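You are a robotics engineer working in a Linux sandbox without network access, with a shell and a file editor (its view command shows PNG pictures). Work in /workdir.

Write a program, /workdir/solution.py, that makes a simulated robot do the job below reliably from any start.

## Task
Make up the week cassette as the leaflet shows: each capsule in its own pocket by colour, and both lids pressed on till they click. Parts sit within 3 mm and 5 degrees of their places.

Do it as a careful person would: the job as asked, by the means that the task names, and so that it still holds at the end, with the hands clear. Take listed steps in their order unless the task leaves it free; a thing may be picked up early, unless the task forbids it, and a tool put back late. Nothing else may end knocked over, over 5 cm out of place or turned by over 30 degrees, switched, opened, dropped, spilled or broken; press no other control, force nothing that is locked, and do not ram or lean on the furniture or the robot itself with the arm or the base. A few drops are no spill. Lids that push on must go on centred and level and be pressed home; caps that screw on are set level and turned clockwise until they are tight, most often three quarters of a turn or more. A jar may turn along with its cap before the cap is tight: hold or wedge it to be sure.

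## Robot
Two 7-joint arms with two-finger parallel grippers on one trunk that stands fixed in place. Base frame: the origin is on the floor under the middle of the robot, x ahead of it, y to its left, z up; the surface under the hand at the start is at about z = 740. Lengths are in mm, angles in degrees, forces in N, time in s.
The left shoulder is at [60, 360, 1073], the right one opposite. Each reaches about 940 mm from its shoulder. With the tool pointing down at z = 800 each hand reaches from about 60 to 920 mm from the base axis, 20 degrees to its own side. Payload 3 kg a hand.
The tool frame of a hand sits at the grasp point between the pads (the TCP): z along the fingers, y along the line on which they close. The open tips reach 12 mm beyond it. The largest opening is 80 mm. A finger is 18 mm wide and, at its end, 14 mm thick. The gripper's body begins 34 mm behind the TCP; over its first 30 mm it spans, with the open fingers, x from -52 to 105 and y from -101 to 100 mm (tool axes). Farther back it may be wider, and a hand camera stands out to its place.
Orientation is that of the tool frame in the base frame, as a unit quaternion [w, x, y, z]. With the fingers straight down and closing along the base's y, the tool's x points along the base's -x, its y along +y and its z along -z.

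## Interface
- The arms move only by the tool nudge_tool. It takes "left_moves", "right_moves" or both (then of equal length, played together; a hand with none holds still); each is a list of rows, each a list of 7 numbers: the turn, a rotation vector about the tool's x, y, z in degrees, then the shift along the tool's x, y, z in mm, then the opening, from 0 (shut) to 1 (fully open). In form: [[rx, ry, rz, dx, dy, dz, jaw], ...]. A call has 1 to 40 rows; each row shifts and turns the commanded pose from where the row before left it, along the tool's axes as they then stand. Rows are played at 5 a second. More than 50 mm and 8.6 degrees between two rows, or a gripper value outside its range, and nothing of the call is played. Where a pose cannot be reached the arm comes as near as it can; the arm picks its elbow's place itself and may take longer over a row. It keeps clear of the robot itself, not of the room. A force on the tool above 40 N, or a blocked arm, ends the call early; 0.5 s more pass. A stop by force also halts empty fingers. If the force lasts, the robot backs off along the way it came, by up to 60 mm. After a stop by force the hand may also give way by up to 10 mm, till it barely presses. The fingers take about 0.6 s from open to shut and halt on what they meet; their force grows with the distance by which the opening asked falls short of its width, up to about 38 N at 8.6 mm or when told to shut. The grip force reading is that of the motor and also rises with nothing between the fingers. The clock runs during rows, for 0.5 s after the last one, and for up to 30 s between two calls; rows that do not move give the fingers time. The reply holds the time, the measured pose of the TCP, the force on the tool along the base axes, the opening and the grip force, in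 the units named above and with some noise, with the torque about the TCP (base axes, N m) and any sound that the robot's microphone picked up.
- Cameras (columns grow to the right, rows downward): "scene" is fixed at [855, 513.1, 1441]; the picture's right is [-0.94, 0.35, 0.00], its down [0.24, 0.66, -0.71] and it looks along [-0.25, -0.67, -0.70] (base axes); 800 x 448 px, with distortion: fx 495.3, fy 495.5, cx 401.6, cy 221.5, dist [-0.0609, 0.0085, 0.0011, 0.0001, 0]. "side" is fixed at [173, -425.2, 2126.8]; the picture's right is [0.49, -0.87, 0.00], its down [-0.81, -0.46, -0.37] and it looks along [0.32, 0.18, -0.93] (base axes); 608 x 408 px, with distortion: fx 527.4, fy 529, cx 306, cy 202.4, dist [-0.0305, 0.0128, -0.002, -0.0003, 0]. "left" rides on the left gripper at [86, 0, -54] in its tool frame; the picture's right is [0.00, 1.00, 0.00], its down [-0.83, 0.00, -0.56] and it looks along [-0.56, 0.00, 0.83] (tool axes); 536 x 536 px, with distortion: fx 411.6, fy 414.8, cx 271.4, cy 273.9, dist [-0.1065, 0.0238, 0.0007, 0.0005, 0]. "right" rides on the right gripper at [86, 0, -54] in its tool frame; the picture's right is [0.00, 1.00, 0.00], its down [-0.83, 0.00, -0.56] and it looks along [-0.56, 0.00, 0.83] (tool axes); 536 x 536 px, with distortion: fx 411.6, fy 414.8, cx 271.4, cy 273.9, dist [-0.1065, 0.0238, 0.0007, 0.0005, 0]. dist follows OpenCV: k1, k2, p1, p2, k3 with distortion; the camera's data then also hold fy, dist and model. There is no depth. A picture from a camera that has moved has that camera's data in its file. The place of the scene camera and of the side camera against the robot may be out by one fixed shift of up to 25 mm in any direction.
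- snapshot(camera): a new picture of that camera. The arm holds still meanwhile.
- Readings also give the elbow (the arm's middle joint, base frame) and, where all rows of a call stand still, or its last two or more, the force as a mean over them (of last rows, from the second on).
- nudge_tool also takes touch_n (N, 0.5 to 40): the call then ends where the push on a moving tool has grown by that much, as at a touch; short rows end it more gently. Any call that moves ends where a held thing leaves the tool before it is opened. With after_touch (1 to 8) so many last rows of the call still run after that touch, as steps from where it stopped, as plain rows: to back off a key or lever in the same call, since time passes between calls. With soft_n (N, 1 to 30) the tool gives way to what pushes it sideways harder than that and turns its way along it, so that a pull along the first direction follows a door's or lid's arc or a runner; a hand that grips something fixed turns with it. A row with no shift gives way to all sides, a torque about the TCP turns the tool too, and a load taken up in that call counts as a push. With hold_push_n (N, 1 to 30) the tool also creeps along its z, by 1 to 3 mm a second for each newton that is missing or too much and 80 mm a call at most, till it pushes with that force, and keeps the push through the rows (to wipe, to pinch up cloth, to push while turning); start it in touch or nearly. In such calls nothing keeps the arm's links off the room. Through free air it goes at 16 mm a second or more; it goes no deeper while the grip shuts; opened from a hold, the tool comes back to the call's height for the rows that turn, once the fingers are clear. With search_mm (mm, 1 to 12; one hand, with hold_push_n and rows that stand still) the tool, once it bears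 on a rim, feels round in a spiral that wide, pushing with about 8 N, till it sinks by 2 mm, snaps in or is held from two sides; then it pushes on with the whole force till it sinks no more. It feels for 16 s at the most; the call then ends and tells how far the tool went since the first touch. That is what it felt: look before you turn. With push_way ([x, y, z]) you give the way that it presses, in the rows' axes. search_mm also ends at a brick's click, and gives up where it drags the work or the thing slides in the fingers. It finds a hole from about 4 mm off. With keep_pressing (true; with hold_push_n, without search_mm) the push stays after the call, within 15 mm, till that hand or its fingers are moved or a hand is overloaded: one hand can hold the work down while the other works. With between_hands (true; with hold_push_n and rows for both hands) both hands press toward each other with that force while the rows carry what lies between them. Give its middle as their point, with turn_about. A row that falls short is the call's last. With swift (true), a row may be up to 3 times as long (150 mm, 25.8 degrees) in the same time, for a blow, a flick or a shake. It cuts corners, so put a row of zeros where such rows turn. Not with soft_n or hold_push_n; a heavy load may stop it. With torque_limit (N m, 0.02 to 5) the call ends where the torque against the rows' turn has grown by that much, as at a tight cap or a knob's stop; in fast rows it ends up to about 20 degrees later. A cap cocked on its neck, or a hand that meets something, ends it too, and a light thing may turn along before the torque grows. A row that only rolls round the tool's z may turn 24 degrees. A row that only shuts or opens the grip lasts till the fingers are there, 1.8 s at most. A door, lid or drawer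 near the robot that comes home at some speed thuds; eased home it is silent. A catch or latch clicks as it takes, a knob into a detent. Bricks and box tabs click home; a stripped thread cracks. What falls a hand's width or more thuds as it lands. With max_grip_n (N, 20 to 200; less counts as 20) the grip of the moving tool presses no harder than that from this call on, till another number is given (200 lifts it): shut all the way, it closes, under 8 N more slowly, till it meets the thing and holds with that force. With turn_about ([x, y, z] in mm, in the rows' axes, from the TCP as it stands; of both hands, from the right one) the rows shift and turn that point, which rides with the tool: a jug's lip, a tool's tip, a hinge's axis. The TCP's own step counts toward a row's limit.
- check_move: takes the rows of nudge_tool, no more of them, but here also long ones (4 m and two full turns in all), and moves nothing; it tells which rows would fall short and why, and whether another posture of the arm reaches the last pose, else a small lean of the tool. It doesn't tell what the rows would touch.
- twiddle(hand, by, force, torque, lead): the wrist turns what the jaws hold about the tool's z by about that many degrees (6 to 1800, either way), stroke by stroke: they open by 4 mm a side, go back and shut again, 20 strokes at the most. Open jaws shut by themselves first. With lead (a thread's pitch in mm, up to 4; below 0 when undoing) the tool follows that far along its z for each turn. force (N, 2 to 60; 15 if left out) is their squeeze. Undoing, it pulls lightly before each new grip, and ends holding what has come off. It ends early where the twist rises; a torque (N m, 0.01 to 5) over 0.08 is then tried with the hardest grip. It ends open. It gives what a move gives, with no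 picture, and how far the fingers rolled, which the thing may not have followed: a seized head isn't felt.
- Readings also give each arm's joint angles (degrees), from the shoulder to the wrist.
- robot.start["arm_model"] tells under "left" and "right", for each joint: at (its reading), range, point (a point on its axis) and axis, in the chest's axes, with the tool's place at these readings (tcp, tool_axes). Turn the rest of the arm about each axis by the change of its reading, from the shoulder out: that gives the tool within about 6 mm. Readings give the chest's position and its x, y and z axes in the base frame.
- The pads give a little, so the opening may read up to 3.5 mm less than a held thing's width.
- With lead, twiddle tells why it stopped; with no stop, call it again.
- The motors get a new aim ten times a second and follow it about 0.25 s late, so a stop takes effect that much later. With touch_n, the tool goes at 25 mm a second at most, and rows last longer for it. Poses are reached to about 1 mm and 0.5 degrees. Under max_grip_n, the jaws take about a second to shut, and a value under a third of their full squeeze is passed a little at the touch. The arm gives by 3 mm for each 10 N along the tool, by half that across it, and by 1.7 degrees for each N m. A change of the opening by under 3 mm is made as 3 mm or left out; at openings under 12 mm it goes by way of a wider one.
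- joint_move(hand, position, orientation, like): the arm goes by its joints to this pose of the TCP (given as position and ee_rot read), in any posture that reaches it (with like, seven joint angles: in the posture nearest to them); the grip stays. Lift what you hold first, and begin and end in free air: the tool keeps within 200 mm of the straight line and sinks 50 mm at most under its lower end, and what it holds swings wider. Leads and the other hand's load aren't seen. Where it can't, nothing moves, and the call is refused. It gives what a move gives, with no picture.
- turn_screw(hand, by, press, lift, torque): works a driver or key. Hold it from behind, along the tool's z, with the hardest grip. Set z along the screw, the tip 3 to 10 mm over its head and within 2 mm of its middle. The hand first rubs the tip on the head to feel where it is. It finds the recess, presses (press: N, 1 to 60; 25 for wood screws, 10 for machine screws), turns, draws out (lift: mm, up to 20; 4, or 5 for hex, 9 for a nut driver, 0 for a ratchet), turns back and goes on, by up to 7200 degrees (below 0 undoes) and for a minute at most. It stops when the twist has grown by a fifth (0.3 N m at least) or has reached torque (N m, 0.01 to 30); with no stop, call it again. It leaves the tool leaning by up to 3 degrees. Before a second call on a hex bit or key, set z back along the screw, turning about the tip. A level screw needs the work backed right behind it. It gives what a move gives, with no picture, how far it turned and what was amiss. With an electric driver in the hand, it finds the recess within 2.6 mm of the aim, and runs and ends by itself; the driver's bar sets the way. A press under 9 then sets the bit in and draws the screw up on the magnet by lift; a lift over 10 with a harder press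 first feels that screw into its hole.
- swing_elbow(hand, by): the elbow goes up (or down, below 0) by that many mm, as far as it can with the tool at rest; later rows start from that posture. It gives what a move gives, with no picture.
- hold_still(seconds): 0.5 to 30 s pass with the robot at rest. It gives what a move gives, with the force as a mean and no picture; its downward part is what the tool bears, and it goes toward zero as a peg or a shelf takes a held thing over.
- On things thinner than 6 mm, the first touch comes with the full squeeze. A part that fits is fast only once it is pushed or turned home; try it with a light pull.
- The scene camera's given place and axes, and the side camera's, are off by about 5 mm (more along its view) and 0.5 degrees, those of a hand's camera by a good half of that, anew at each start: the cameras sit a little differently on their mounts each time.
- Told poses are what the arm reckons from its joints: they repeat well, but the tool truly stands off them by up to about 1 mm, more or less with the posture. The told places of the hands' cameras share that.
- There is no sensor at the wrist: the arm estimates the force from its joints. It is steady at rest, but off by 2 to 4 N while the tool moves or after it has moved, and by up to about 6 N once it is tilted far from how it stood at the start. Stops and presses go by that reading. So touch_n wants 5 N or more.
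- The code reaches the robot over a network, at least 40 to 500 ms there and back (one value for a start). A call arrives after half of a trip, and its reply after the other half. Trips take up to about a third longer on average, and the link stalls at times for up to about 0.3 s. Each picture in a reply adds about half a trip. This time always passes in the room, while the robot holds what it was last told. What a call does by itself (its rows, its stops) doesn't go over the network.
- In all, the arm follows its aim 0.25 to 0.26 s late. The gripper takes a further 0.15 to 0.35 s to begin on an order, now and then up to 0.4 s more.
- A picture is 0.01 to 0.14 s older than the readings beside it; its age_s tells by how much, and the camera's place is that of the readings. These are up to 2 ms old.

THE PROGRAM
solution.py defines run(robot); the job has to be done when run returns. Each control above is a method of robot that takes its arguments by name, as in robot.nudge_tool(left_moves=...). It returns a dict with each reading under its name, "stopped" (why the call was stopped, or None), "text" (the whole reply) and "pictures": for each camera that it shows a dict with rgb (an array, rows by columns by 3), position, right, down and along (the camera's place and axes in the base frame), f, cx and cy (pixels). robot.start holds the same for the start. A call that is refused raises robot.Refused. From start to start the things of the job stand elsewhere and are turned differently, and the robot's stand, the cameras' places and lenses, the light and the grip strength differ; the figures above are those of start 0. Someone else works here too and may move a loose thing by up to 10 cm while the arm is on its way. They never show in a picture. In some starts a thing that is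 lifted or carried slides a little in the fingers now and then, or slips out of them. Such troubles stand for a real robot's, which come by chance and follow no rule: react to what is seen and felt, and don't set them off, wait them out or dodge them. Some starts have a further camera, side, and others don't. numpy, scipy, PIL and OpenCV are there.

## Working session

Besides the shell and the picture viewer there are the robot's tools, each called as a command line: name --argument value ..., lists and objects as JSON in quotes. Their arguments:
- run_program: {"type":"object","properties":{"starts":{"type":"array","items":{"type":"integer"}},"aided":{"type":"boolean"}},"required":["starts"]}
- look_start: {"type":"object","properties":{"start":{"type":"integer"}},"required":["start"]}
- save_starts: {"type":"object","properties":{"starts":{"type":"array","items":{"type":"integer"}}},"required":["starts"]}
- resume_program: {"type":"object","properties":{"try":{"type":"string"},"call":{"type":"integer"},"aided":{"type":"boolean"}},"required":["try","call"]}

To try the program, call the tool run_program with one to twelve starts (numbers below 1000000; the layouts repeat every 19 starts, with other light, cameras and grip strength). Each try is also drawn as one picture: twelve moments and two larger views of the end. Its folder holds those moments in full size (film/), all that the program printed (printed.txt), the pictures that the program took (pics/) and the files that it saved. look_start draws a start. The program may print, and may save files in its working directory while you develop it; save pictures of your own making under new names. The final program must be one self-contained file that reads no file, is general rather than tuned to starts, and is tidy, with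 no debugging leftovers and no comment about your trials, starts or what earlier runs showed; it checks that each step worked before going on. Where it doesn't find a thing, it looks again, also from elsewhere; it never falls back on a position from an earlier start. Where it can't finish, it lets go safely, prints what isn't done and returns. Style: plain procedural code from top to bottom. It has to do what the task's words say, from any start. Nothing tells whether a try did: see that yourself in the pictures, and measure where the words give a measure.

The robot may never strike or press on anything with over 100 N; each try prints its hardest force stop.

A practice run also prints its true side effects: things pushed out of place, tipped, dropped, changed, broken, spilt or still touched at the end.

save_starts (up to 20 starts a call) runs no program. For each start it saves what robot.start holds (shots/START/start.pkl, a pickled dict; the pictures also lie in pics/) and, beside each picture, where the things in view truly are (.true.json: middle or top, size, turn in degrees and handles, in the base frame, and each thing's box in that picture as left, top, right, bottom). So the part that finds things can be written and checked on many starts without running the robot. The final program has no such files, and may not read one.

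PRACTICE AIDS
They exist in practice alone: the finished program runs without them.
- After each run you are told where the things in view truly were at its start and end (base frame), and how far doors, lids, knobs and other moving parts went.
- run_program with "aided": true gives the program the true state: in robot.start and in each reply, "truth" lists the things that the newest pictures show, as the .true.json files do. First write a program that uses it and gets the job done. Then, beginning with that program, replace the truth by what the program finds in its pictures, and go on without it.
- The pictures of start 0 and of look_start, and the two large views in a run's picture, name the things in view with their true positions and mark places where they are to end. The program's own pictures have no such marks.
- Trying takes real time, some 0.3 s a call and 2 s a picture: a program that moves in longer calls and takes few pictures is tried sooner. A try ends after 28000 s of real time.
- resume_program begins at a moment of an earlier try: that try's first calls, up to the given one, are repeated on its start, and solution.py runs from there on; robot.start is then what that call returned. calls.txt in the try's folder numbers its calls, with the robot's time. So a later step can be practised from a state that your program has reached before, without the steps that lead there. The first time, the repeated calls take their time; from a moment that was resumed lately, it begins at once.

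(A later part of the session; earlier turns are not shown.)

View /workdir/tmp/a.png

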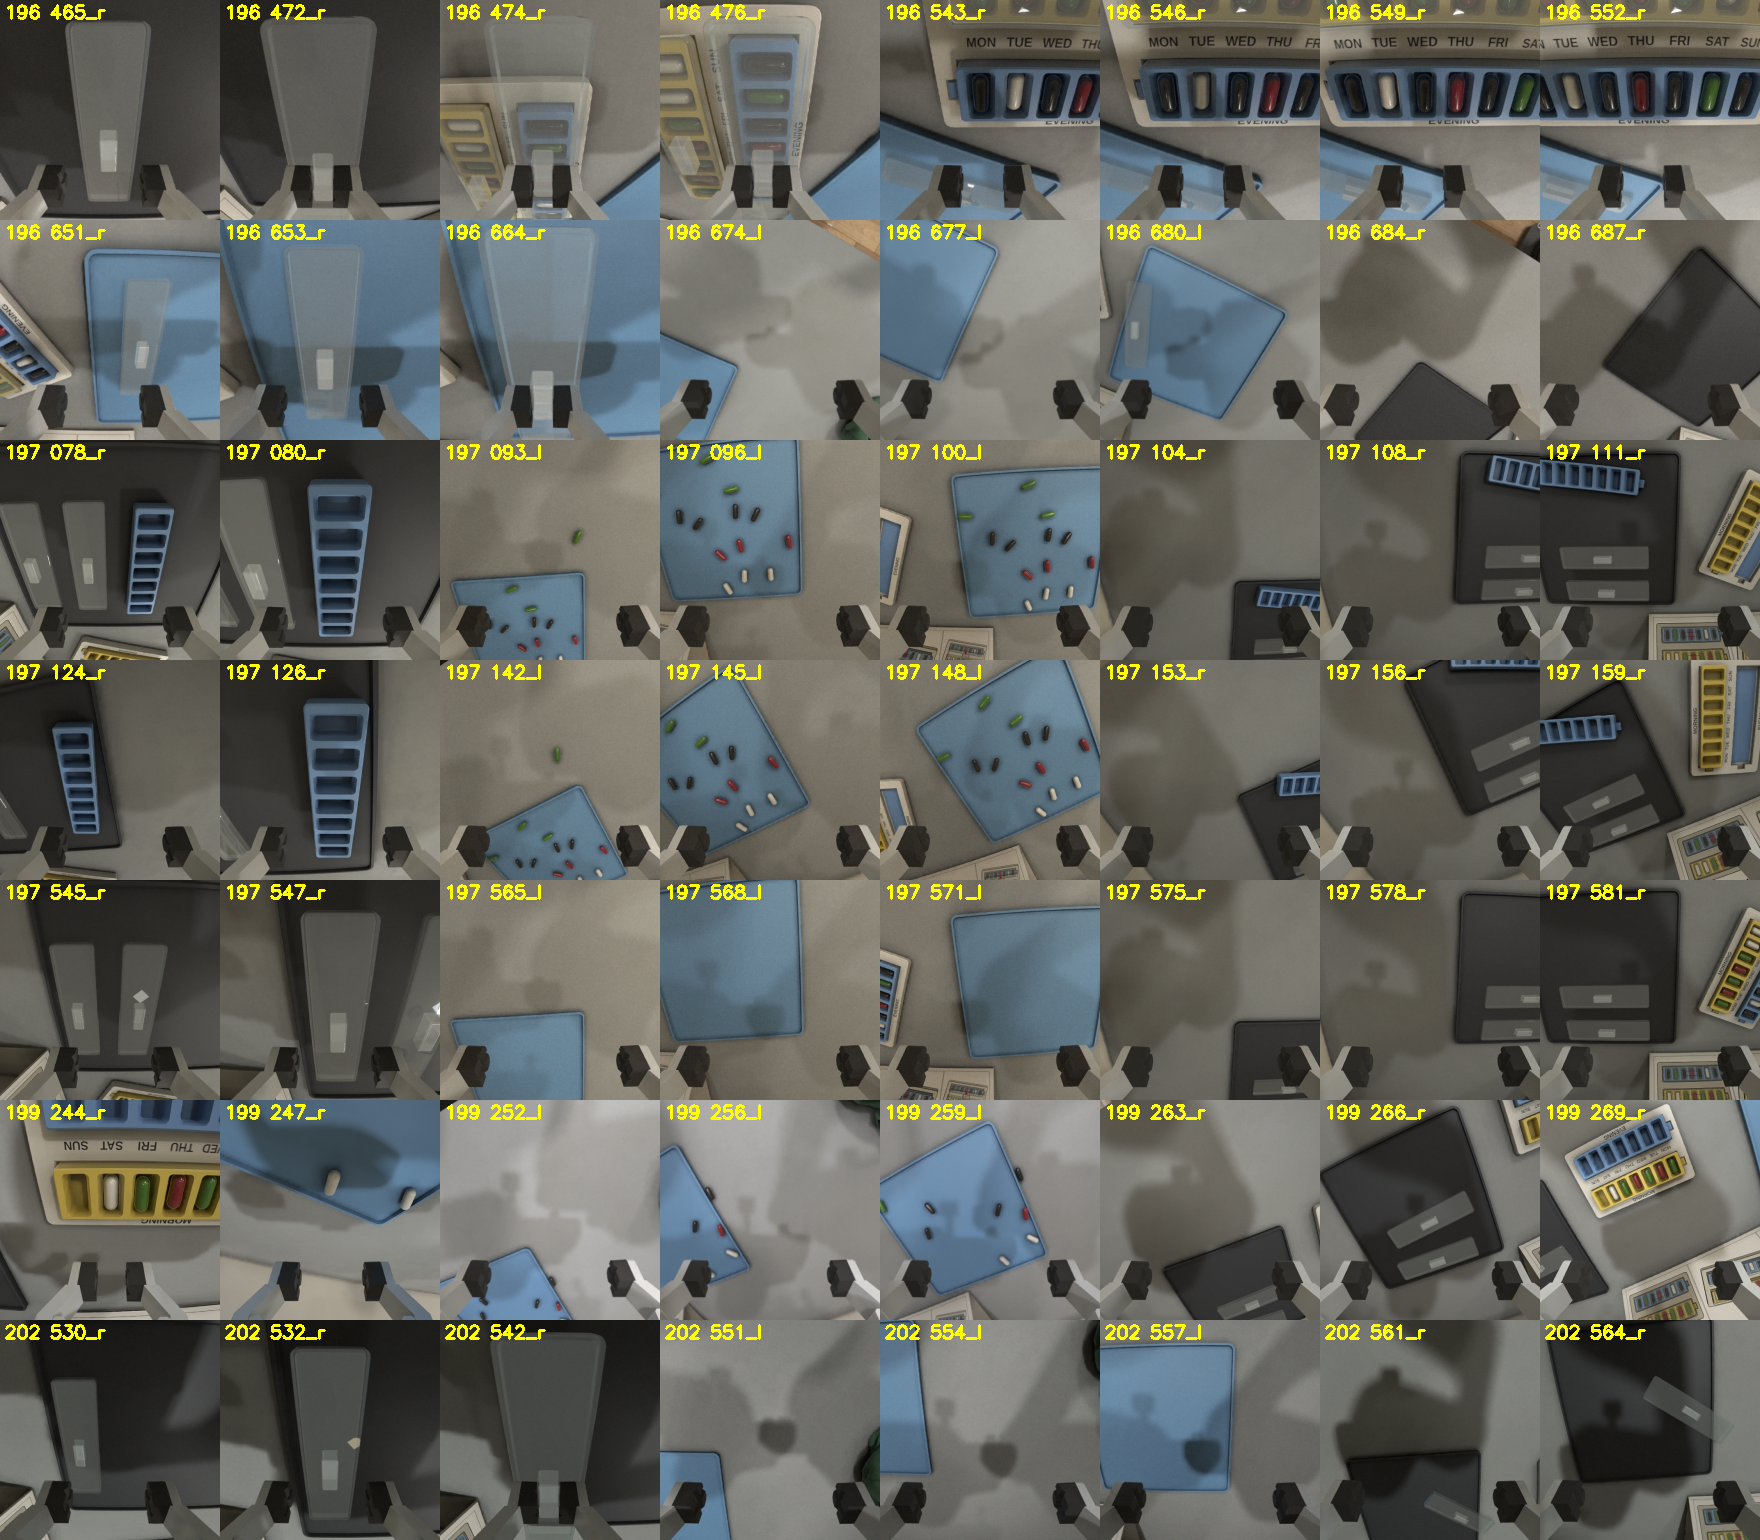

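View /workdir/tmp/b.png

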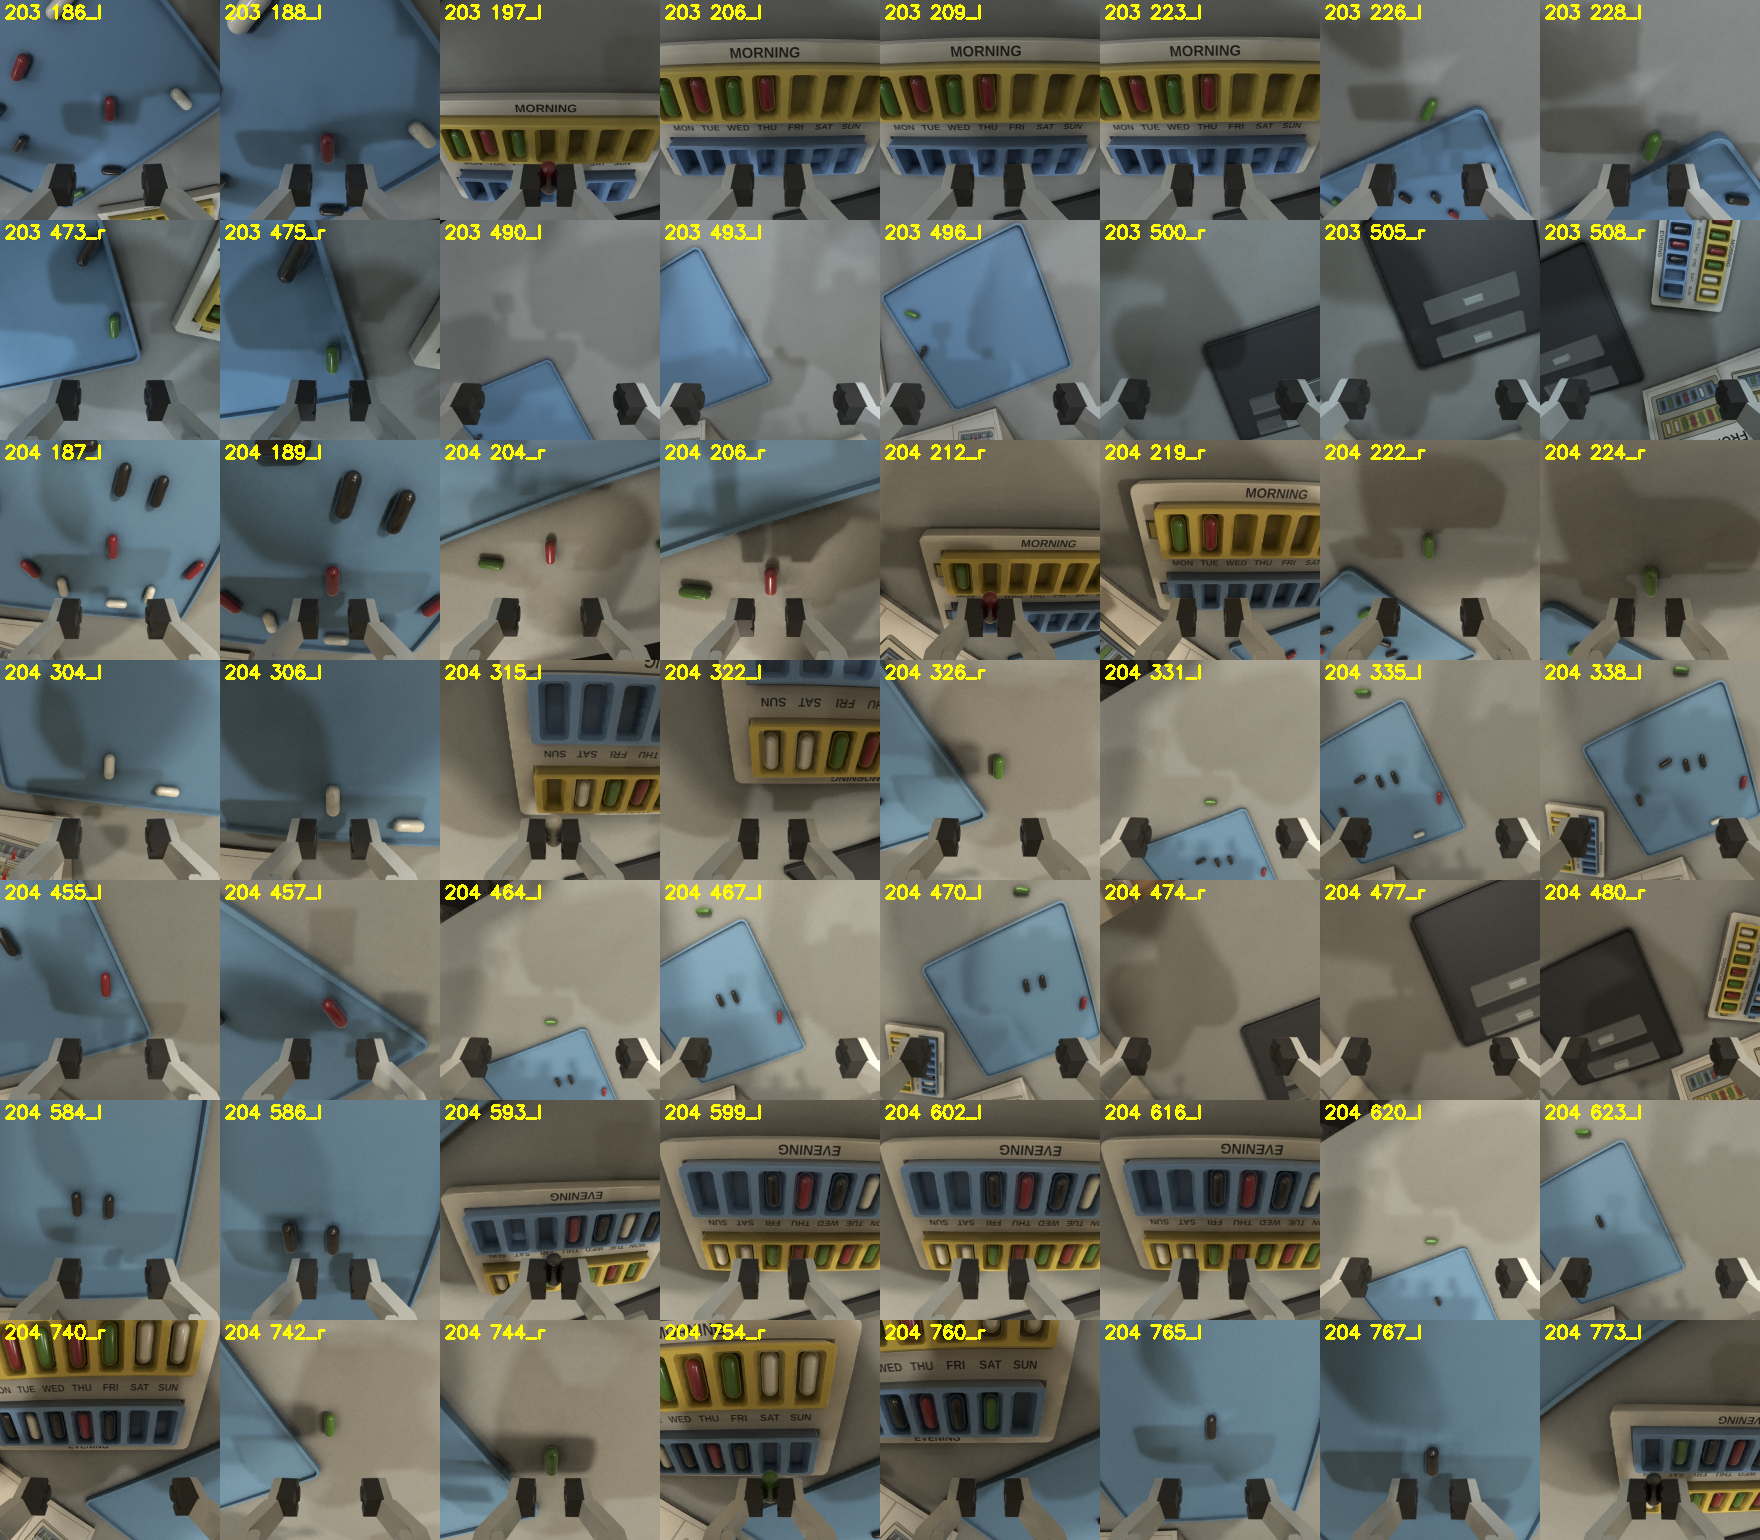

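```bash
cd /workdir && sed -n 1470,1970p solution.py
```

```text
# ---------------------------------------------------------------- capsules

def capsule_distance(frame, points):
    """How far points lie from a capsule's skin, seen from above."""
    return box_distance(frame, (CAPSULE_CORE, 0), points) - CAPSULE_RADIUS


def ground_height(work, points, skip, margin=1.4):
    """The height of the highest thing at or right beside each point; the capsule skip is left out."""
    height = np.full(points.shape[:-1], TABLE)
    if work["mat"] is not None:
        distance = box_distance(work["mat"], np.subtract(MAT, 10), points) - 10
        height[distance < margin] = TABLE + RIM_HEIGHT
        height[distance < -RIM_WIDTH - margin] = TABLE + MAT_FLOOR
    boxes = footprints(work) + [(work["cassette"] @ seat_of(name), STRIP) for name in work["seated"]]
    boxes += [(raised(lid, HANDLE_HEIGHT), HANDLE) for lid in work["lids"]]
    for frame, half in boxes:
        height = np.maximum(height, np.where(box_distance(frame, half, points) < margin, frame[2, 3], 0))
    low, high = points.reshape(-1, 3).min(axis=0) - 20, points.reshape(-1, 3).max(axis=0) + 20
    for other in work["capsules"]:
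        if other is not skip and np.all((low < other["pose"][:3, 3])[:2] & (other["pose"][:3, 3] < high)[:2]):
            near = capsule_distance(other["pose"], points) < margin + 1
            height = np.maximum(height, np.where(near, other["pose"][2, 3] + CAPSULE_RADIUS, 0))
    return height


def finger_soles(shut, opening):
    """Points of the fingers' ends on their way between two openings, in the frame of the hand."""
    reach = np.linspace(shut / 2, opening / 2 + FINGER_THICKNESS, 9)
    return grid(np.linspace(-0.5, 0.5, 5) * FINGER_WIDTH, np.concatenate([reach, -reach]), -FINGER_TIP)


def plan_grasp(work, hand, capsule, near_yaw=None):
    """The best way to take a capsule past the rim and its neighbours: by its sides and deep, where there is room.

    After a miss it favours other turns and keeps another margin.  Returns its cost, the hand's pose and the opening.
    """
    centre, options = capsule["pose"][:3, 3], []
    tries = [(other, yaw_of(miss)) for other, miss in work["misses"] if np.linalg.norm(miss[:2, 3] - centre[:2]) < 12]
    misses = [yaw for other, yaw in tries if other == hand]
    along_walls = [wrap(yaw_of(work[key]) + side - yaw_of(capsule["pose"]), 180)
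                   for key in ("mat", "cassette") for side in (0, 90)]
    for turn in [*range(-75, 105, 15), *along_walls]:
        extent = 2 * (CAPSULE_RADIUS + CAPSULE_CORE * abs(np.sin(np.radians(turn))))
        for yaw in yaw_of(capsule["pose"]) + turn + np.array([0, 180]):
            if near_yaw is not None and abs(wrap(yaw - near_yaw)) > 20:
                continue
            base_cost = np.interp(abs(turn), range(0, 105, 15), TURN_COSTS)
            base_cost += sum(2 + 3 * (abs(wrap(miss - yaw, 180)) < 35) for miss in misses)
            for lean in leanings(work, hand, capsule["pose"]):
                frame = pose(centre, yaw, lean) @ pose((0, 0, FINGER_TIP))
                cost = base_cost + strain(work, hand, raised(frame, -3))
                for play_room in (4.5, 2.5) if cost < np.inf else ():
                    shifts = grid((0, 3, -3, 6, -6, 7.3, -7.3), (0, play_room - 2, 2 - play_room), 0)
                    opening = extent + 2 * play_room
                    soles = carry(frame, finger_soles(extent, opening) + shifts[:, None])
                    options.append((cost + (4.5 - play_room) / 2, frame, opening, shifts, soles))
    if not options:
        return np.inf, None, work["opening"][hand]
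    soles = np.array([option[4] for option in options])
    clearance, margin = 0.6 - 0.4 * min(len(misses), 2), 1.4 + len(tries) % 3
    depths = np.minimum((soles[..., 2] - ground_height(work, soles, capsule, margin)).min(axis=2) - clearance, 3.8)
    costs = np.array([cost + shifts[:, 0] ** 2 / 12 + np.abs(shifts[:, 1]) / 3 for cost, _, _, shifts, _ in options])
    costs += np.minimum(2.5 * (3.8 - depths) ** 2, 10 - depths) + 20 * np.minimum(depths, 0) ** 2
    best, place = np.unravel_index(np.argmin(costs), costs.shape)
    _, frame, opening, shifts, _ = options[best]
    return costs[best, place], frame @ pose(shifts[place] - depths[best, place] * UP), opening


def plan_release(work, hand, held, place, yaws):
    """The cost and the pose of a hand that holds the capsule over a place, along one of the yaws, tips just clear."""
    options = []
    for yaw in yaws:
        for lean in leanings(work, hand, place):
            frame = pose((0, 0, 0), yaw - yaw_of(held), lean)
            lowest = carry(frame, finger_soles(0, 34))[:, 2].min()
            frame[:3, 3] = place[:3, 3] - carry(frame, held[:3, 3]) * (1, 1, 0) - lowest * UP
            options.append((strain(work, hand, frame), frame))
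    return min(options, key=lambda option: option[0])


def pocket_pose(work, name, index):
    return work["cassette"] @ seat_of(name) @ pose((POCKETS[index], 0, 0), 90)


def plan_filling(work, hand, held, name, index):
    pocket = raised(pocket_pose(work, name, index), 1.5)
    return plan_release(work, hand, held, pocket, yaw_of(pocket) + np.array([0, 180]))


def forget(work, capsule):
    work["capsules"] = [other for other in work["capsules"] if other is not capsule]


def close_in_on(work, hand, capsule):
    """Bring the hand over a capsule, looking twice on the way.  Returns the capsule as seen from there, or None."""
    work["opening"][hand] = 40
    if not travel(work, hand, raised(plan_grasp(work, hand, capsule)[1], 70)):
        return None
    first = look(work, hand)
    note_capsules(work, [without_sheet(work, first)])
    near = [other for other in work["capsules"] if np.linalg.norm(other["pose"][:2, 3] - capsule["pose"][:2, 3]) < 12]
    alike = [other for other in near if other["colour"] == capsule["colour"]]
    if alike:
        capsule = alike[0]
    elif len(apart([capsule] + near)) > len(near):
        work["capsules"].append(capsule)
    else:
        return None
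    _, grasp, work["opening"][hand] = plan_grasp(work, hand, capsule)
    if grasp is None or not move(work, hand, raised(grasp, 70), raised(grasp, 24)):
        return None
    second = look(work, hand)
    starts = [capsule["pose"] @ pose(shift) for shift in grid((0, 3, -3), (0, 3, -3), 0)]
    frame, share, _ = best_fit([first, second], capsule_outline, starts, (3, 3, 1, 0.01, 3, 8), (3, 1.5, 1), 0.85)
    if share < 0.7 or not alike and judge_capsule(second, frame)[0] != capsule["colour"]:
        forget(work, capsule)
        return None
    if abs(frame[2, 3] - capsule["pose"][2, 3]) < 1.8:
        frame = pose((*frame[:2, 3], capsule["pose"][2, 3]), yaw_of(frame))
        frame, _, _ = fit_outline([second], capsule_outline, frame, (3, 3, 0.01, 0.01, 0.01, 8), (2, 1.5, 1))
    capsule["pose"] = frame
    return capsule


def pick_capsule(work, hand, capsule):
    """Take up the capsule under the hand.  Returns its pose in the hand, or None."""
    _, grasp, opening = plan_grasp(work, hand, capsule, yaw_of(hand_pose(work, hand)))
    if grasp is None:
        return None
    work["opening"][hand] = opening
    if not move(work, hand, raised(grasp, 13)) or not settle(work, hand, raised(grasp, 13), 0.7):
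        return None
    touched = lower(work, hand, hand_pose(work, hand)[2, 3] - grasp[2, 3], 5)
    if not touched and 0.4 < hand_pose(work, hand)[2, 3] - grasp[2, 3] < 1.6:
        lower(work, hand, hand_pose(work, hand)[2, 3] - grasp[2, 3], 5)
    held = inverse(hand_pose(work, hand)) @ capsule["pose"]
    if hand_pose(work, hand)[2, 3] > grasp[2, 3] + 1.5:
        return None
    set_fingers(work, hand, 0)
    lifted = holds_capsule(work, hand) and rise(work, hand, max(TABLE + 55, grasp[2, 3] + 20))
    if not lifted or not holds_capsule(work, hand):
        set_fingers(work, hand, opening)
        return None
    forget(work, capsule)
    yaw = 0.0 if grip_width(work, hand) < 13 else wrap(yaw_of(held), 180)
    return pose((held[0, 3], 0, held[2, 3]), yaw, lean_of(held))


def holds_capsule(work, hand):
    return work["opening"][hand] == 0 and 6.5 < grip_width(work, hand) < 27


def let_go(work, hand):
    set_fingers(work, hand, grip_width(work, hand) + 9)


def free_place(work, hand, half):
    """The nearest flat and free place of that half size that both arms reach with ease."""
    spots = grid(np.arange(430, 700, 10), np.arange(-120, 200, 10), 0)
    around = ground_height(work, spots[:, None] + grid(*[np.arange(-size, size + 1, 4) for size in half], 0), None, 3.0)
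    reach = np.maximum(*[np.linalg.norm((spots - shoulder)[:, :2], axis=1) for shoulder in work["shoulder"].values()])
    costs = np.linalg.norm((spots - hand_pose(work, hand)[:3, 3])[:, :2], axis=1) + 10 * np.maximum(reach - 735, 0)
    best = np.argmin(costs + 1e4 * (np.ptp(around, axis=1) > 0) + 1e4 * (around[:, 0] > TABLE + MAT_FLOOR))
    return pose(spots[best] + around[best, 0] * UP)


def lay_down(work, hand, held, colour):
    """Lay the held capsule on a free place.  Tells whether it got there."""
    place = free_place(work, hand, (32, 32))
    _, goal = plan_release(work, hand, held, place, np.arange(-20, 21, 10))
    goal = raised(goal, max(0.9, place[2, 3] + CAPSULE_RADIUS + 0.2 - (goal @ held)[2, 3]))
    move(work, hand, *way_round(work, hand, raised(goal, TABLE + 55 - goal[2, 3])), raised(goal, 13))
    arrived = holds_capsule(work, hand)
    if arrived:
        lower(work, hand, hand_pose(work, hand)[2, 3] - goal[2, 3], 5)
        frame = hand_pose(work, hand) @ held
        work["capsules"].append({"pose": pose((*frame[:2, 3], place[2, 3] + CAPSULE_RADIUS), yaw_of(frame)),
                                 "colour": colour})
    let_go(work, hand)
    rise(work, hand, TABLE + 70)
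    return arrived


def way_round(work, hand, goal):
    """The shortest way to a pose that keeps a capsule from passing over the cassette, as far as that can be done."""
    x, y, z = carry(inverse(work["cassette"]), goal[:3, 3])
    end, side = np.add(CASSETTE, 16) * (1, np.sign(y))
    detours = [[], [(x, side)]]
    for sign in (1, -1):
        detours += [[(sign * end, side)], [(sign * end, side), (x, side)], [(sign * end, -side), (sign * end, side)],
                    [(sign * end, -side), (sign * end, side), (x, side)]]
    options = []
    for detour in detours:
        way = [shifted(goal, carry(work["cassette"], (*point, z)) - goal[:3, 3]) for point in detour] + [goal]
        corners = np.array([frame[:3, 3] for frame in [hand_pose(work, hand)] + way])
        points = np.linspace(corners[:-1], corners[1:], 50)
        risk = 1 + 15 * (box_distance(work["cassette"], CASSETTE, points) < 10)
        length = np.sum(risk.mean(axis=0) * np.linalg.norm(np.diff(corners, axis=0), axis=1))
        options.append((length + 40 * sum(strain(work, hand, frame) for frame in way[:-1]), way))
    return min(options, key=lambda option: option[0])[1]


def check_held(work, hand, view, held, colour):
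    """The held capsule's pose in the hand; None unless the view shows it lying well there and of that colour."""
    view = from_hand(dict(view, free=view["whole"]))
    frame, share, _ = fit_outline([view], capsule_outline, held, (3, 0.3, 0.7, 0.01, 3, 3), (3.5, 2, 1))
    body = colour_at([view], carry(frame, grid(np.arange(-9, 1), np.arange(-2, 3), 0)))
    if share < 0.7 or np.linalg.norm(lean_of(frame)) > 20 or body is None:
        return None
    return frame if capsule_colour(body, 1.6 * pad_colour(view, grip_width(work, hand)), 0.33) == colour else None


def drop_in(work, hand, held, name, index):
    """Carry the held capsule to its pocket and let it go there, if all looks right."""
    for _ in range(3):
        cost, goal = plan_filling(work, hand, held, name, index)
        arrived = cost < np.inf and move(work, hand, *way_round(work, hand, raised(goal, 22)))
        if not arrived or not holds_capsule(work, hand):
            return
        view = look(work, hand)
        if not track_cassette(work, [hiding(view, carry(view["hand"] @ held, grid((-16, 16), (-6, 6), (-6, 6))))]):
            return
        held = check_held(work, hand, view, held, work["plan"][name][index])
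        if held is None:
            return
        cost, goal = plan_filling(work, hand, held, name, index)
        if cost == np.inf or not move(work, hand, raised(goal, 7)):
            return
        if settle(work, hand, raised(goal, 7), 0.9) and holds_capsule(work, hand):
            lower(work, hand, hand_pose(work, hand)[2, 3] - goal[2, 3], 4)
            let_go(work, hand)
            return


def view_pocket(work, hand, name, index, turn=0):
    """A close view of a pocket, with the cassette's place brought up to date; None if the cassette is not found."""
    for _ in range(3):
        pocket = pocket_pose(work, name, index) @ pose(yaw=turn)
        stands = [pocket @ pose(yaw=yaw) @ pose((ahead, 0, height), 0, (0, tip))
                  for ahead, height, tip in ((35, 40, 0), (15, 55, 0), (0, 76, 0), (-15, 55, -15)) for yaw in (0, 180)]
        travel(work, hand, min(stands, key=lambda stand: strain(work, hand, stand) + stand[2, 3] / 15))
        view = look(work, hand)
        if track_cassette(work, [view]):
            return view
        if not find_cassette_again(work, hand):
            break
    return None


def pocket_content(work, view, name, index):
    """The colour of the capsule that lies in a pocket, "empty", or None where that is not clear."""
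    pocket = pocket_pose(work, name, index)
    inside = colour_at([view], carry(pocket, grid(np.arange(-6, 7, 2), (-2, -1, 0, 1, 2), CAPSULE_SEAT + 2)))
    ground = colour_at([view], carry(pocket, grid(np.arange(-10, 11, 4), (-11, 11), 0)))
    if inside is None or ground is None:
        return None
    return "empty" if hue_of(inside) == name else capsule_colour(inside, 0.78 * ground)


def pocket_skew(work, view, name, index):
    """By how much the capsule in a pocket is turned from it."""
    frame, _, _ = fit_outline([view], capsule_outline, raised(pocket_pose(work, name, index), CAPSULE_SEAT),
                              (2, 1, 0.1, 0.01, 0.01, 0.01), (3, 1.5, 1))
    return capsule_skew(view, frame)


def lies_well(work, view, name, index):
    """Whether the capsule in a pocket lies straight, with its far end on the floor and not up on the rim."""
    pocket = pocket_pose(work, name, index)
    far = -np.sign(carry(inverse(pocket), view["camera"][:3, 3])[0])
    end = colour_at([view], carry(pocket, grid(far * np.arange(7, 10), (-1.5, 0, 1.5), CAPSULE_SEAT)))
    rim = [colour_at([view], carry(pocket, grid(far * 16, y + np.arange(-1, 1.1, 0.5), 0))) for y in range(-6, 7, 3)]
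    if end is not None and hue_of(end) == name or any(colour is not None and hue_of(colour) != name for colour in rim):
        return False
    return abs(pocket_skew(work, view, name, index)) < 2.5


def plan_stroke(work, hand, name, index):
    """A pose in which an edge of the shut fingers lies along a pocket's capsule, and the way across it from there."""
    options = []
    for yaw in (0, 180):
        pocket = pocket_pose(work, name, index) @ pose(yaw=yaw)
        for side in (1, -1):
            edge = pocket @ pose((0, 6.5 * side, -3), 0, (-20 * side, 0))
            frame = edge @ pose((0, -FINGER_THICKNESS * side, FINGER_TIP))
            options.append((strain(work, hand, frame), frame, -side * pocket[:3, 1]))
    return min(options, key=lambda option: option[0])


def straighten(work, name, index):
    """Roll a capsule that lies askew against its pocket's side till it lies straight."""
    hand = min(SIDES, key=lambda hand: plan_stroke(work, hand, name, index)[0] + 2 * (hand != work["busy"]))
    for _ in range(6):
        view = view_pocket(work, hand, name, index)
        cost, frame, across = plan_stroke(work, hand, name, index)
        if view is None or cost == np.inf or lies_well(work, view, name, index):
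            return
        set_fingers(work, hand, 0)
        if travel(work, hand, raised(frame, 12)) and settle(work, hand, raised(frame, 12), 0.5):
            lower(work, hand, 13.5, 10, 14)
            axes = (hand_pose(work, hand) @ TOOL_AXES)[:3, :3].T
            play(work, hand, [[0, 0, 0, *(axes @ step)] for step in [-UP] + [across] * 6])
        rise(work, hand, TABLE + 70)
        work["opening"][hand] = 18


def choose_capsule(work, name, index):
    """The hand and the capsule to go on with, and whether that hand also reaches the pocket."""
    filling = {hand: plan_filling(work, hand, pose((0, 0, -9)), name, index)[0] for hand in SIDES}
    options = []
    for capsule in work["capsules"]:
        if capsule["colour"] == work["plan"][name][index]:
            for hand in SIDES:
                direct = filling[hand] <= max(5, min(filling.values()))
                cost = plan_grasp(work, hand, capsule)[0] + (filling[hand] if direct else 12)
                cost += 2 * (hand != work["busy"])
                cost += max(0, box_distance(work["mat"], MAT, capsule["pose"][:3, 3]) - 150) / 5
                if cost < np.inf:
                    options.append((cost, hand, capsule, direct))
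    return min(options, key=lambda option: option[0])[1:] if options else None


def bring_capsule(work, name, index):
    """Take a capsule of the pocket's colour there, or to a place from which that is easier.  False after a mishap."""
    choice = choose_capsule(work, name, index)
    if choice is None:
        return False
    hand, capsule, direct = choice
    place = capsule["pose"][:3, 3]
    capsule = close_in_on(work, hand, capsule)
    held = None if capsule is None else pick_capsule(work, hand, capsule)
    if held is None:
        work["misses"].append((hand, pose(place, yaw_of(hand_pose(work, hand)))))
        return False
    if not direct or FINGER_TIP + held[2, 3] < 2 or grip_width(work, hand) > 13:
        return lay_down(work, hand, held, capsule["colour"])
    drop_in(work, hand, held, name, index)
    if holds_capsule(work, hand):
        lay_down(work, hand, held, capsule["colour"])
        return False
    view = view_pocket(work, hand, name, index)
    content = None if view is None else pocket_content(work, view, name, index)
    if content in ("empty", None):
        return False
    work["filled"][name, index] = content
    if not lies_well(work, view, name, index):
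        straighten(work, name, index)
    return True


def fill_pocket(work, name, index):
    """Go on till a capsule lies in the pocket; after each mishap the whole table is looked over anew."""
    mishaps = 0
    for _ in range(20):
        if (name, index) in work["filled"] or mishaps > 7:
            break
        if not bring_capsule(work, name, index):
            mishaps += 1
            take_stock(work, mishaps)
            check_pockets(work)


def viewing_hand(work):
    """The hand that gets over the cassette best; it will open wide, to be out of its camera's way."""
    hand = min(SIDES, key=lambda hand: plan_filling(work, hand, pose((0, 0, -9)), "morning", 3)[0])
    work["opening"][hand] = 80
    return hand


def check_pockets(work):
    """Look into all pockets and note what lies in them."""
    hand = viewing_hand(work)
    for name in ROWS:
        for middle, indices in ((1, (0, 1, 2)), (4, (3, 4, 5, 6))):
            view = view_pocket(work, hand, name, middle)
            for index in indices if view is not None else ():
                content = pocket_content(work, view, name, index)
                if content == "empty":
                    work["filled"].pop((name, index), None)
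                elif content:
                    work["filled"][name, index] = content

# ---------------------------------------------------------------- closed strips

def all_straight(work, name):
    """Look through a strip's lid whether its capsules lie straight; the one under the handle is seen from an end."""
    hand = viewing_hand(work)
    for index in (0, 1, 2, 4, 5, 6, 3):
        hidden = abs(POCKETS[index]) < HANDLE[0]
        view = view_pocket(work, hand, name, index, 90 if hidden else 0)
        if view is None:
            return False
        if hidden:
            skew = ends_skew(view, raised(pocket_pose(work, name, index), CAPSULE_SEAT))
        else:
            skew = pocket_skew(work, view, name, index)
        if abs(skew) >= 4:
            return False
    return True


def plan_tilt(work, name, tried):
    """The hand, the lid's pose that suits it, and the hand's way as it tips a closed strip up about one end.

    The end with the tab has to rise as well.  Ends that are listed in tried come last, and the chosen one is added.
    """
    seat, options = work["cassette"] @ seat_of(name), []
    for end, lift in ((1, 0), (-1, 0.1)):
        hinge = seat @ pose((end * STRIP[0], 0, -STRIP_SEAT))
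        for yaw in (0, 180):
            lid = raised(seat, LID_SEAT) @ pose(yaw=yaw)
            grasp = inverse(hinge) @ raised(lid, HANDLE_GRASP)
            way = [raised(hinge @ pose(lean=(0, end * angle)) @ grasp, 1.5 + lift * angle) for angle in range(0, 33, 4)]
            for hand in SIDES:
                cost = sum(min(strain(work, hand, frame), 40) for frame in way) + 3 * lift + 20 * tried.count(end)
                options.append((cost, end, hand, lid, way))
    _, end, hand, lid, way = min(options, key=lambda option: option[0])
    tried.append(end)
    return hand, lid, way


def tilt_strip(work, name, tried):
    """Tip a closed strip up in its bay and lay it back, so that its capsules line up along their pockets' sides.

    Tells whether the strip lies in its bay afterwards.
    """
    hand, lid, way = plan_tilt(work, name, tried)
    grip, width = pose(HANDLE_GRASP * UP), 2 * HANDLE[1]
    work["opening"][hand] = width + 12
    travel(work, hand, raised(lid @ grip, 22))
    held = grasp_part(work, hand, lid, grip, width, width + 12)
    if held is not None:
        back = []
        for frame in way:
            if not (move(work, hand, frame) and holds(work, hand, width)) or gap(hand_pose(work, hand), frame)[0] > 2.5:
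                break
            back.insert(0, frame)
        if holds(work, hand, width) and move(work, hand, *back[:-1], way[0]) and touch_down(work, hand, lid @ grip) > 2:
            lower_strip(work, hand, name, held @ inverse(lid) @ work["cassette"] @ seat_of(name), width)
        set_fingers(work, hand, width + 12)
    return strip_sits(work, hand, name)


def true_up(work):
    """Tilt each closed strip in which a lid has jolted a capsule askew, and look again.  Returns what stays amiss."""
    tried = {name: [] for name in ROWS}
    askew = [name for name in ROWS if not all_straight(work, name)]
    while askew and all(len(tried[name]) < 3 for name in askew):
        for name in askew:
            if not tilt_strip(work, name, tried[name]):
                return [f"laying the closed {name} strip back in its bay"]
        askew = [name for name in ROWS if not all_straight(work, name)]
    return [f"laying all {name} capsules straight" for name in askew]

# ---------------------------------------------------------------- the job

def make_up(work):
    """Do the leaflet's steps in their order.  Returns what is left undone."""
    for round_number in range(3):
        if take_stock(work, round_number):
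            break
    if work["plan"] is None or work["cassette"] is None or work["mat"] is None:
        return ["anything: the leaflet, the cassette or the mat was not found"]
    for name in ROWS:
        if not seat_strip(work, name):
            return [f"the {name} strip and all steps after it"]
    pockets = [(name, index) for name in ROWS for index in range(len(POCKETS))]
    for _ in range(2):
        for name, index in pockets:
            fill_pocket(work, name, index)
        check_pockets(work)
        if len(work["filled"]) == len(pockets):
            break
    undone = [f"{name} pocket {index + 1}" for name, index in pockets
              if work["filled"].get((name, index)) != work["plan"][name][index]]
    if undone:
        return undone + ["the lids"]
    undone = [f"the {name} lid" for name in ROWS if not close_strip(work, name)]
    return undone or true_up(work)


def run(robot):
    start = robot.start
    chest = np.array(start["chest position"])
    work = {"robot": robot, "reading": start, "busy": None, "opening": dict.fromkeys(SIDES, 80.0),
            "shoulder": {hand: chest + start["arm_model"][hand]["point"][0] for hand in SIDES},
            "told": {}, "mount": {}, "gain": {}, "sheet": None, "plan": None, "cassette": None, "mat": None,
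            "strips": {}, "lids": [], "capsules": [], "misses": [], "doubts": [], "heard": "",
            "seated": set(), "filled": {}, "closed": set()}
    try:
        park(work, "right")
        undone = make_up(work)
    except robot.Refused as refusal:
        undone = [f"the rest, after a refused move ({refusal})"]
    for hand in SIDES:
        if work["opening"][hand] == 0 and grip_width(work, hand) > 3:
            lower(work, hand, hand_pose(work, hand)[2, 3] - TABLE - FINGER_TIP, 30)
            let_go(work, hand)
        park(work, hand)
    print("Not done: " + ", ".join(undone) if undone else "The cassette is made up and both lids have clicked.")
```

```bash
cd /workdir && sed -n 1,172p solution.py; grep -n "^def " solution.py | sed -n 20,95p
```

```text
"""Make up the week cassette as the leaflet shows: strips, morning capsules, evening capsules, lids, last check.

Lengths are in mm, angles in degrees, and a pose is a 4 x 4 matrix.  The frame of the cassette, the mat, a strip
or a lid lies in the middle of its top, with z up and x along it, away from the tab.  The frame of a capsule lies
in its middle, with x along it.  The frame of a hand lies at the grasp point, with z up the fingers, y along the
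line on which they close and the camera on the side of -x.
"""
from contextlib import suppress

import cv2
import numpy as np
from scipy.spatial.transform import Rotation

TABLE = 740.0
WORK_AREA = (300, 950, -760, 480)
UP = np.array([0.0, 0.0, 1.0])

CASSETTE, STRIP, POCKET, LID, HANDLE = (96, 62), (80, 19), (8.4, 15.9), (83, 21.7), (16, 6)  # half sizes
MAT, SHEET = (140, 135), (210, 148.5)
CASSETTE_HEIGHT, STRIP_HEIGHT, LID_HEIGHT, HANDLE_HEIGHT = 14.0, 18.0, 7.5, 11.9
RIM_HEIGHT, RIM_WIDTH, MAT_FLOOR = 8.0, 4.0, 4.0
CAPSULE_RADIUS, CAPSULE_CORE = 4.7, 7.9
STRIP_SEAT, LID_SEAT, CAPSULE_SEAT = 10.0, 2.0, -6.0  # height of each over the top of what takes it
FLOORS = (4, 0, 8, 14, 24)  # heights on which a loose strip or lid may rest: tray, table, rim, cassette, strips
ROWS = {"morning": 30.0, "evening": -30.0}
POCKETS = 22.0 * np.arange(-3, 4)
DRAWING_SCALE, DRAWING_PLACE = 0.718, 126.0  # the picture from above, right of the sheet's middle

HUES = {"red": 6, "evening": 132, "green": 242, "morning": 280}  # as angles in the plane of log(R / G) and log(B / G)
CONTRAST_AXES = np.array([(0.25, 1, -0.5), (0.25, 0, 1), (0.25, -1, -0.5)])  # shade counts less than hue

TOOL_AXES = np.diag([-1.0, 1.0, -1.0, 1.0])
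SIDES = {"left": 1, "right": -1}
FINGER_TIP, FINGER_WIDTH, FINGER_THICKNESS = 12.4, 18.0, 14.0
HAND_CORNERS = np.array([(-105, 0, 34), (-105, 35, 34), (-32, 101, 34), (32, 101, 34), (52, 30, 34), (52, 0, 34),
                         (9, 30, -12), (-9, 30, -12)])
HAND_HULL = np.vstack([np.linspace(HAND_CORNERS[:-1], HAND_CORNERS[1:], 6).reshape(-1, 3) * (1, side, 1)
                       for side in (1, -1)])
HANDLE_GRASP = FINGER_TIP + 2.5  # height of the grasp point over a lid that is held by its handle
GRIP_FORCE = 20
RESTING_JOINTS = (10, -5, 0, 130, 0, 55, 0)  # of the left arm
TURN_COSTS = (0, 0.7, 2.5, 16, 18, 16, 12)  # of taking a capsule with the hand turned from it by 0, 15, ... 90 degrees


# ---------------------------------------------------------------- poses

def pose(position=(0, 0, 0), yaw=0.0, lean=(0, 0)):
    """A pose turned by yaw about the vertical and then tipped by a level rotation vector."""
    matrix = np.eye(4)
    turn = Rotation.from_rotvec([lean[0], lean[1], 0], degrees=True) * Rotation.from_euler("z", yaw, degrees=True)
    matrix[:3, :3] = turn.as_matrix()
    matrix[:3, 3] = position
    return matrix


def lean_of(frame):
    axis = np.cross(UP, frame[:3, 2])
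    size = np.linalg.norm(axis)
    return axis[:2] / max(size, 1e-9) * np.degrees(np.arctan2(size, frame[2, 2]))


def yaw_of(frame):
    upright = pose(lean=-lean_of(frame)) @ frame
    return np.degrees(np.arctan2(upright[1, 0], upright[0, 0]))


def level(frame):
    return pose(frame[:3, 3], yaw_of(frame))


def wrap(angle, period=360.0):
    return (angle + period / 2) % period - period / 2


def shifted(frame, shift):
    """The frame moved along the base axes."""
    return pose(shift) @ frame


def carry(frame, points):
    return np.asarray(points, float) @ frame[:3, :3].T + frame[:3, 3]


def inverse(frame):
    return np.linalg.inv(frame)


def unit(vectors):
    return vectors / np.maximum(np.linalg.norm(vectors, axis=-1, keepdims=True), 1e-9)


def gap(first, second):
    """Distance and angle between two poses."""
    step = inverse(first) @ second
    return np.linalg.norm(step[:3, 3]), np.degrees(Rotation.from_matrix(step[:3, :3]).magnitude())


def grid(xs, ys, zs):
    return np.stack(np.meshgrid(xs, ys, zs, indexing="ij"), -1).reshape(-1, 3).astype(float)


def box_distance(frame, half, points):
    """How far points lie outside a thing's footprint, seen from above; below zero inside it."""
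    excess = np.abs(carry(inverse(level(frame)), points)[..., :2]) - half
    return np.linalg.norm(np.maximum(excess, 0), axis=-1) + np.minimum(excess.max(axis=-1), 0)


# ---------------------------------------------------------------- pictures

def camera_pose(picture):
    frame = pose(picture["position"])
    axes = np.column_stack([picture["right"], picture["down"], picture["along"]])
    frame[:3, :3] = Rotation.from_matrix(axes).as_matrix()
    return frame


def make_view(picture, hand, mount, gain=1.0):
    """A hand camera's picture with its pose and a mask of the parts that may be used."""
    rgb = cv2.GaussianBlur(np.asarray(picture["rgb"] * gain, np.float32), (0, 0), 0.6) + 4
    lens = [[picture["f"], 0, picture["cx"]], [0, picture.get("fy", picture["f"]), picture["cy"]], [0, 0, 1]]
    return {"rgb": rgb, "hand": hand, "camera": hand @ mount, "lens": np.array(lens, float),
            "dist": np.array(picture.get("dist", np.zeros(5)), float),
            "free": np.pad(np.ones((rgb.shape[0] - 6, rgb.shape[1] - 6), np.uint8), 3)}


def project(view, points):
    local = carry(inverse(view["camera"]), points)
    depth = np.maximum(local[..., 2], 1.0)
    x, y = np.clip(local[..., 0] / depth, -3, 3), np.clip(local[..., 1] / depth, -3, 3)
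    k1, k2, p1, p2, k3 = view["dist"]
    r2 = x * x + y * y
    scale = 1 + r2 * (k1 + r2 * (k2 + r2 * k3))
    bent = np.stack([x * scale + 2 * p1 * x * y + p2 * (r2 + 2 * x * x),
                     y * scale + p1 * (r2 + 2 * y * y) + 2 * p2 * x * y], -1)
    return bent * np.diag(view["lens"])[:2] + view["lens"][:2, 2]


def rays(view, pixels):
    flat = cv2.undistortPoints(np.asarray(pixels, float).reshape(-1, 1, 2), view["lens"], view["dist"]).reshape(-1, 2)
    return unit(np.column_stack([flat, np.ones(len(flat))]) @ view["camera"][:3, :3].T)


def hiding(view, *bodies):
    """The view without the parts that these convex bodies cover."""
    free = view["free"].copy()
    for corners in bodies:
        cv2.fillConvexPoly(free, cv2.convexHull(np.round(project(view, corners)).astype(np.int32)), 0)
    return dict(view, free=free)


def hiding_fingers(view, opening):
    y = opening / 2 - 0.7
    pad = np.vstack([grid((-10, 10), (y, y + 16), (7.5, -9.5)), grid((-4, 4), (y, y + 16), -13)])
    shank = np.vstack([grid((-11, 11), (y + 7, y + 16), 5), grid((-14, 14), (y + 20, y + 45), 32)])
    return hiding(view, *[carry(view["hand"], part * (1, side, 1)) for part in (pad, shank) for side in (1, -1)])


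def from_hand(view):
    """The view in the frame of the hand that took it."""
    return dict(view, hand=np.eye(4), camera=inverse(view["hand"]) @ view["camera"])


def sample(image, pixels, mode=cv2.INTER_LINEAR):
    """Values of an image at a table (rows x columns x 2) of pixel places."""
    return cv2.remap(image, pixels.astype(np.float32), None, mode)


def is_free(view, pixels):
    return sample(view["free"], pixels[None], cv2.INTER_NEAREST)[0] > 0


# ---------------------------------------------------------------- fitting outlines to edges
163:def sample(image, pixels, mode=cv2.INTER_LINEAR):
168:def is_free(view, pixels):
174:def line(start, end, step=4.0):
182:def rectangle(x, y, z, half_x, half_y, corner, step=4.0):
188:def find_edges(view, points, tangents, reach):
211:def fit_outline(views, outline, start, spread, reaches):
246:def best_fit(views, outline, starts, spread, reaches, enough):
258:def pad_outline(opening):
269:def beside(eye, edges):
275:def box_outline(eye, z, half_x, half_y, corner, depth, step=4.0):
283:def seat_of(name):
288:def cassette_outline(eye, seated=()):
305:def strip_outline(eye):
309:def silhouette(eye, half, corner, depth, step):
316:def lid_outline(eye):
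323:def mat_outline(eye):
327:def capsule_outline(eye):
340:def drawing_outline(eye):
346:def find_mount(pictures, told, opening):
370:def plane_points(area, step, z):
375:def edge_field(views, points, faint):
390:def search(views, outline, z, area, step, turn_step, least, faint=0.2):
413:def colour_at(views, points):
423:def pad_colour(view, opening):
428:def find_gain(pictures, mount, opening):
434:def hue_of(colour, least=0.18):
442:def strip_colour(views, frame):
449:def capsule_colour(colour, ground, least=0.18):
457:def has_tab(view, strip):
468:def relief(views, strips):
481:def find_cassette(views, area, seated):
498:def sunk(frame, half, height):
503:def fit_resting(views, outline, guess, half, height):
519:def merit_of(fit):
523:def fit_strip(views, guess):
527:def find_strip(views, area, name):
538:def mottling(views, strip):
550:def find_tipped_strip(views, area, name):
564:def paleness(views, lid):
580:def stark(views):
585:def fit_lid(views, guess):
591:def find_lids(views, area):
604:def hue_only(views):
609:def find_mat(views, area):
618:def judge_capsule(view, frame):
634:def find_capsules(view, area, z):
645:def capsule_skew(view, frame):
657:def ends_skew(view, frame):
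676:def apart(capsules):
685:def find_sheet(first, second):
720:def read_drawing(views, sheet):
742:def hand_pose(work, hand):
749:def grip_width(work, hand):
753:def outward(work, hand, frame):
758:def easy_yaw(work, hand, frame):
764:def sheet_gap(work, frame):
772:def strain(work, hand, frame):
784:def leanings(work, hand, frame):
789:def play(work, hand, rows, **options):
800:def row_between(first, second):
805:def move(work, hand, *goals, step=35.0):
830:def settle(work, hand, goal, within):
842:def raised(frame, height):
846:def rise(work, hand, z):
852:def is_contorted(work, hand):
856:def travel(work, hand, goal):
869:def park(work, hand):
881:def lower(work, hand, depth, careful, force=8, way=-UP):
891:def creep(work, hand, shift, step=0.5, **options):
898:def touch_down(work, hand, seat):
904:def set_fingers(work, hand, opening):
910:def look(work, hand, picture=None):
920:def area_around(point, half):
924:def overhead(work, hand, point, height, yaw=0.0):
934:def look_around(work, hand, point, round_number):
944:def survey(work, round_number):
```

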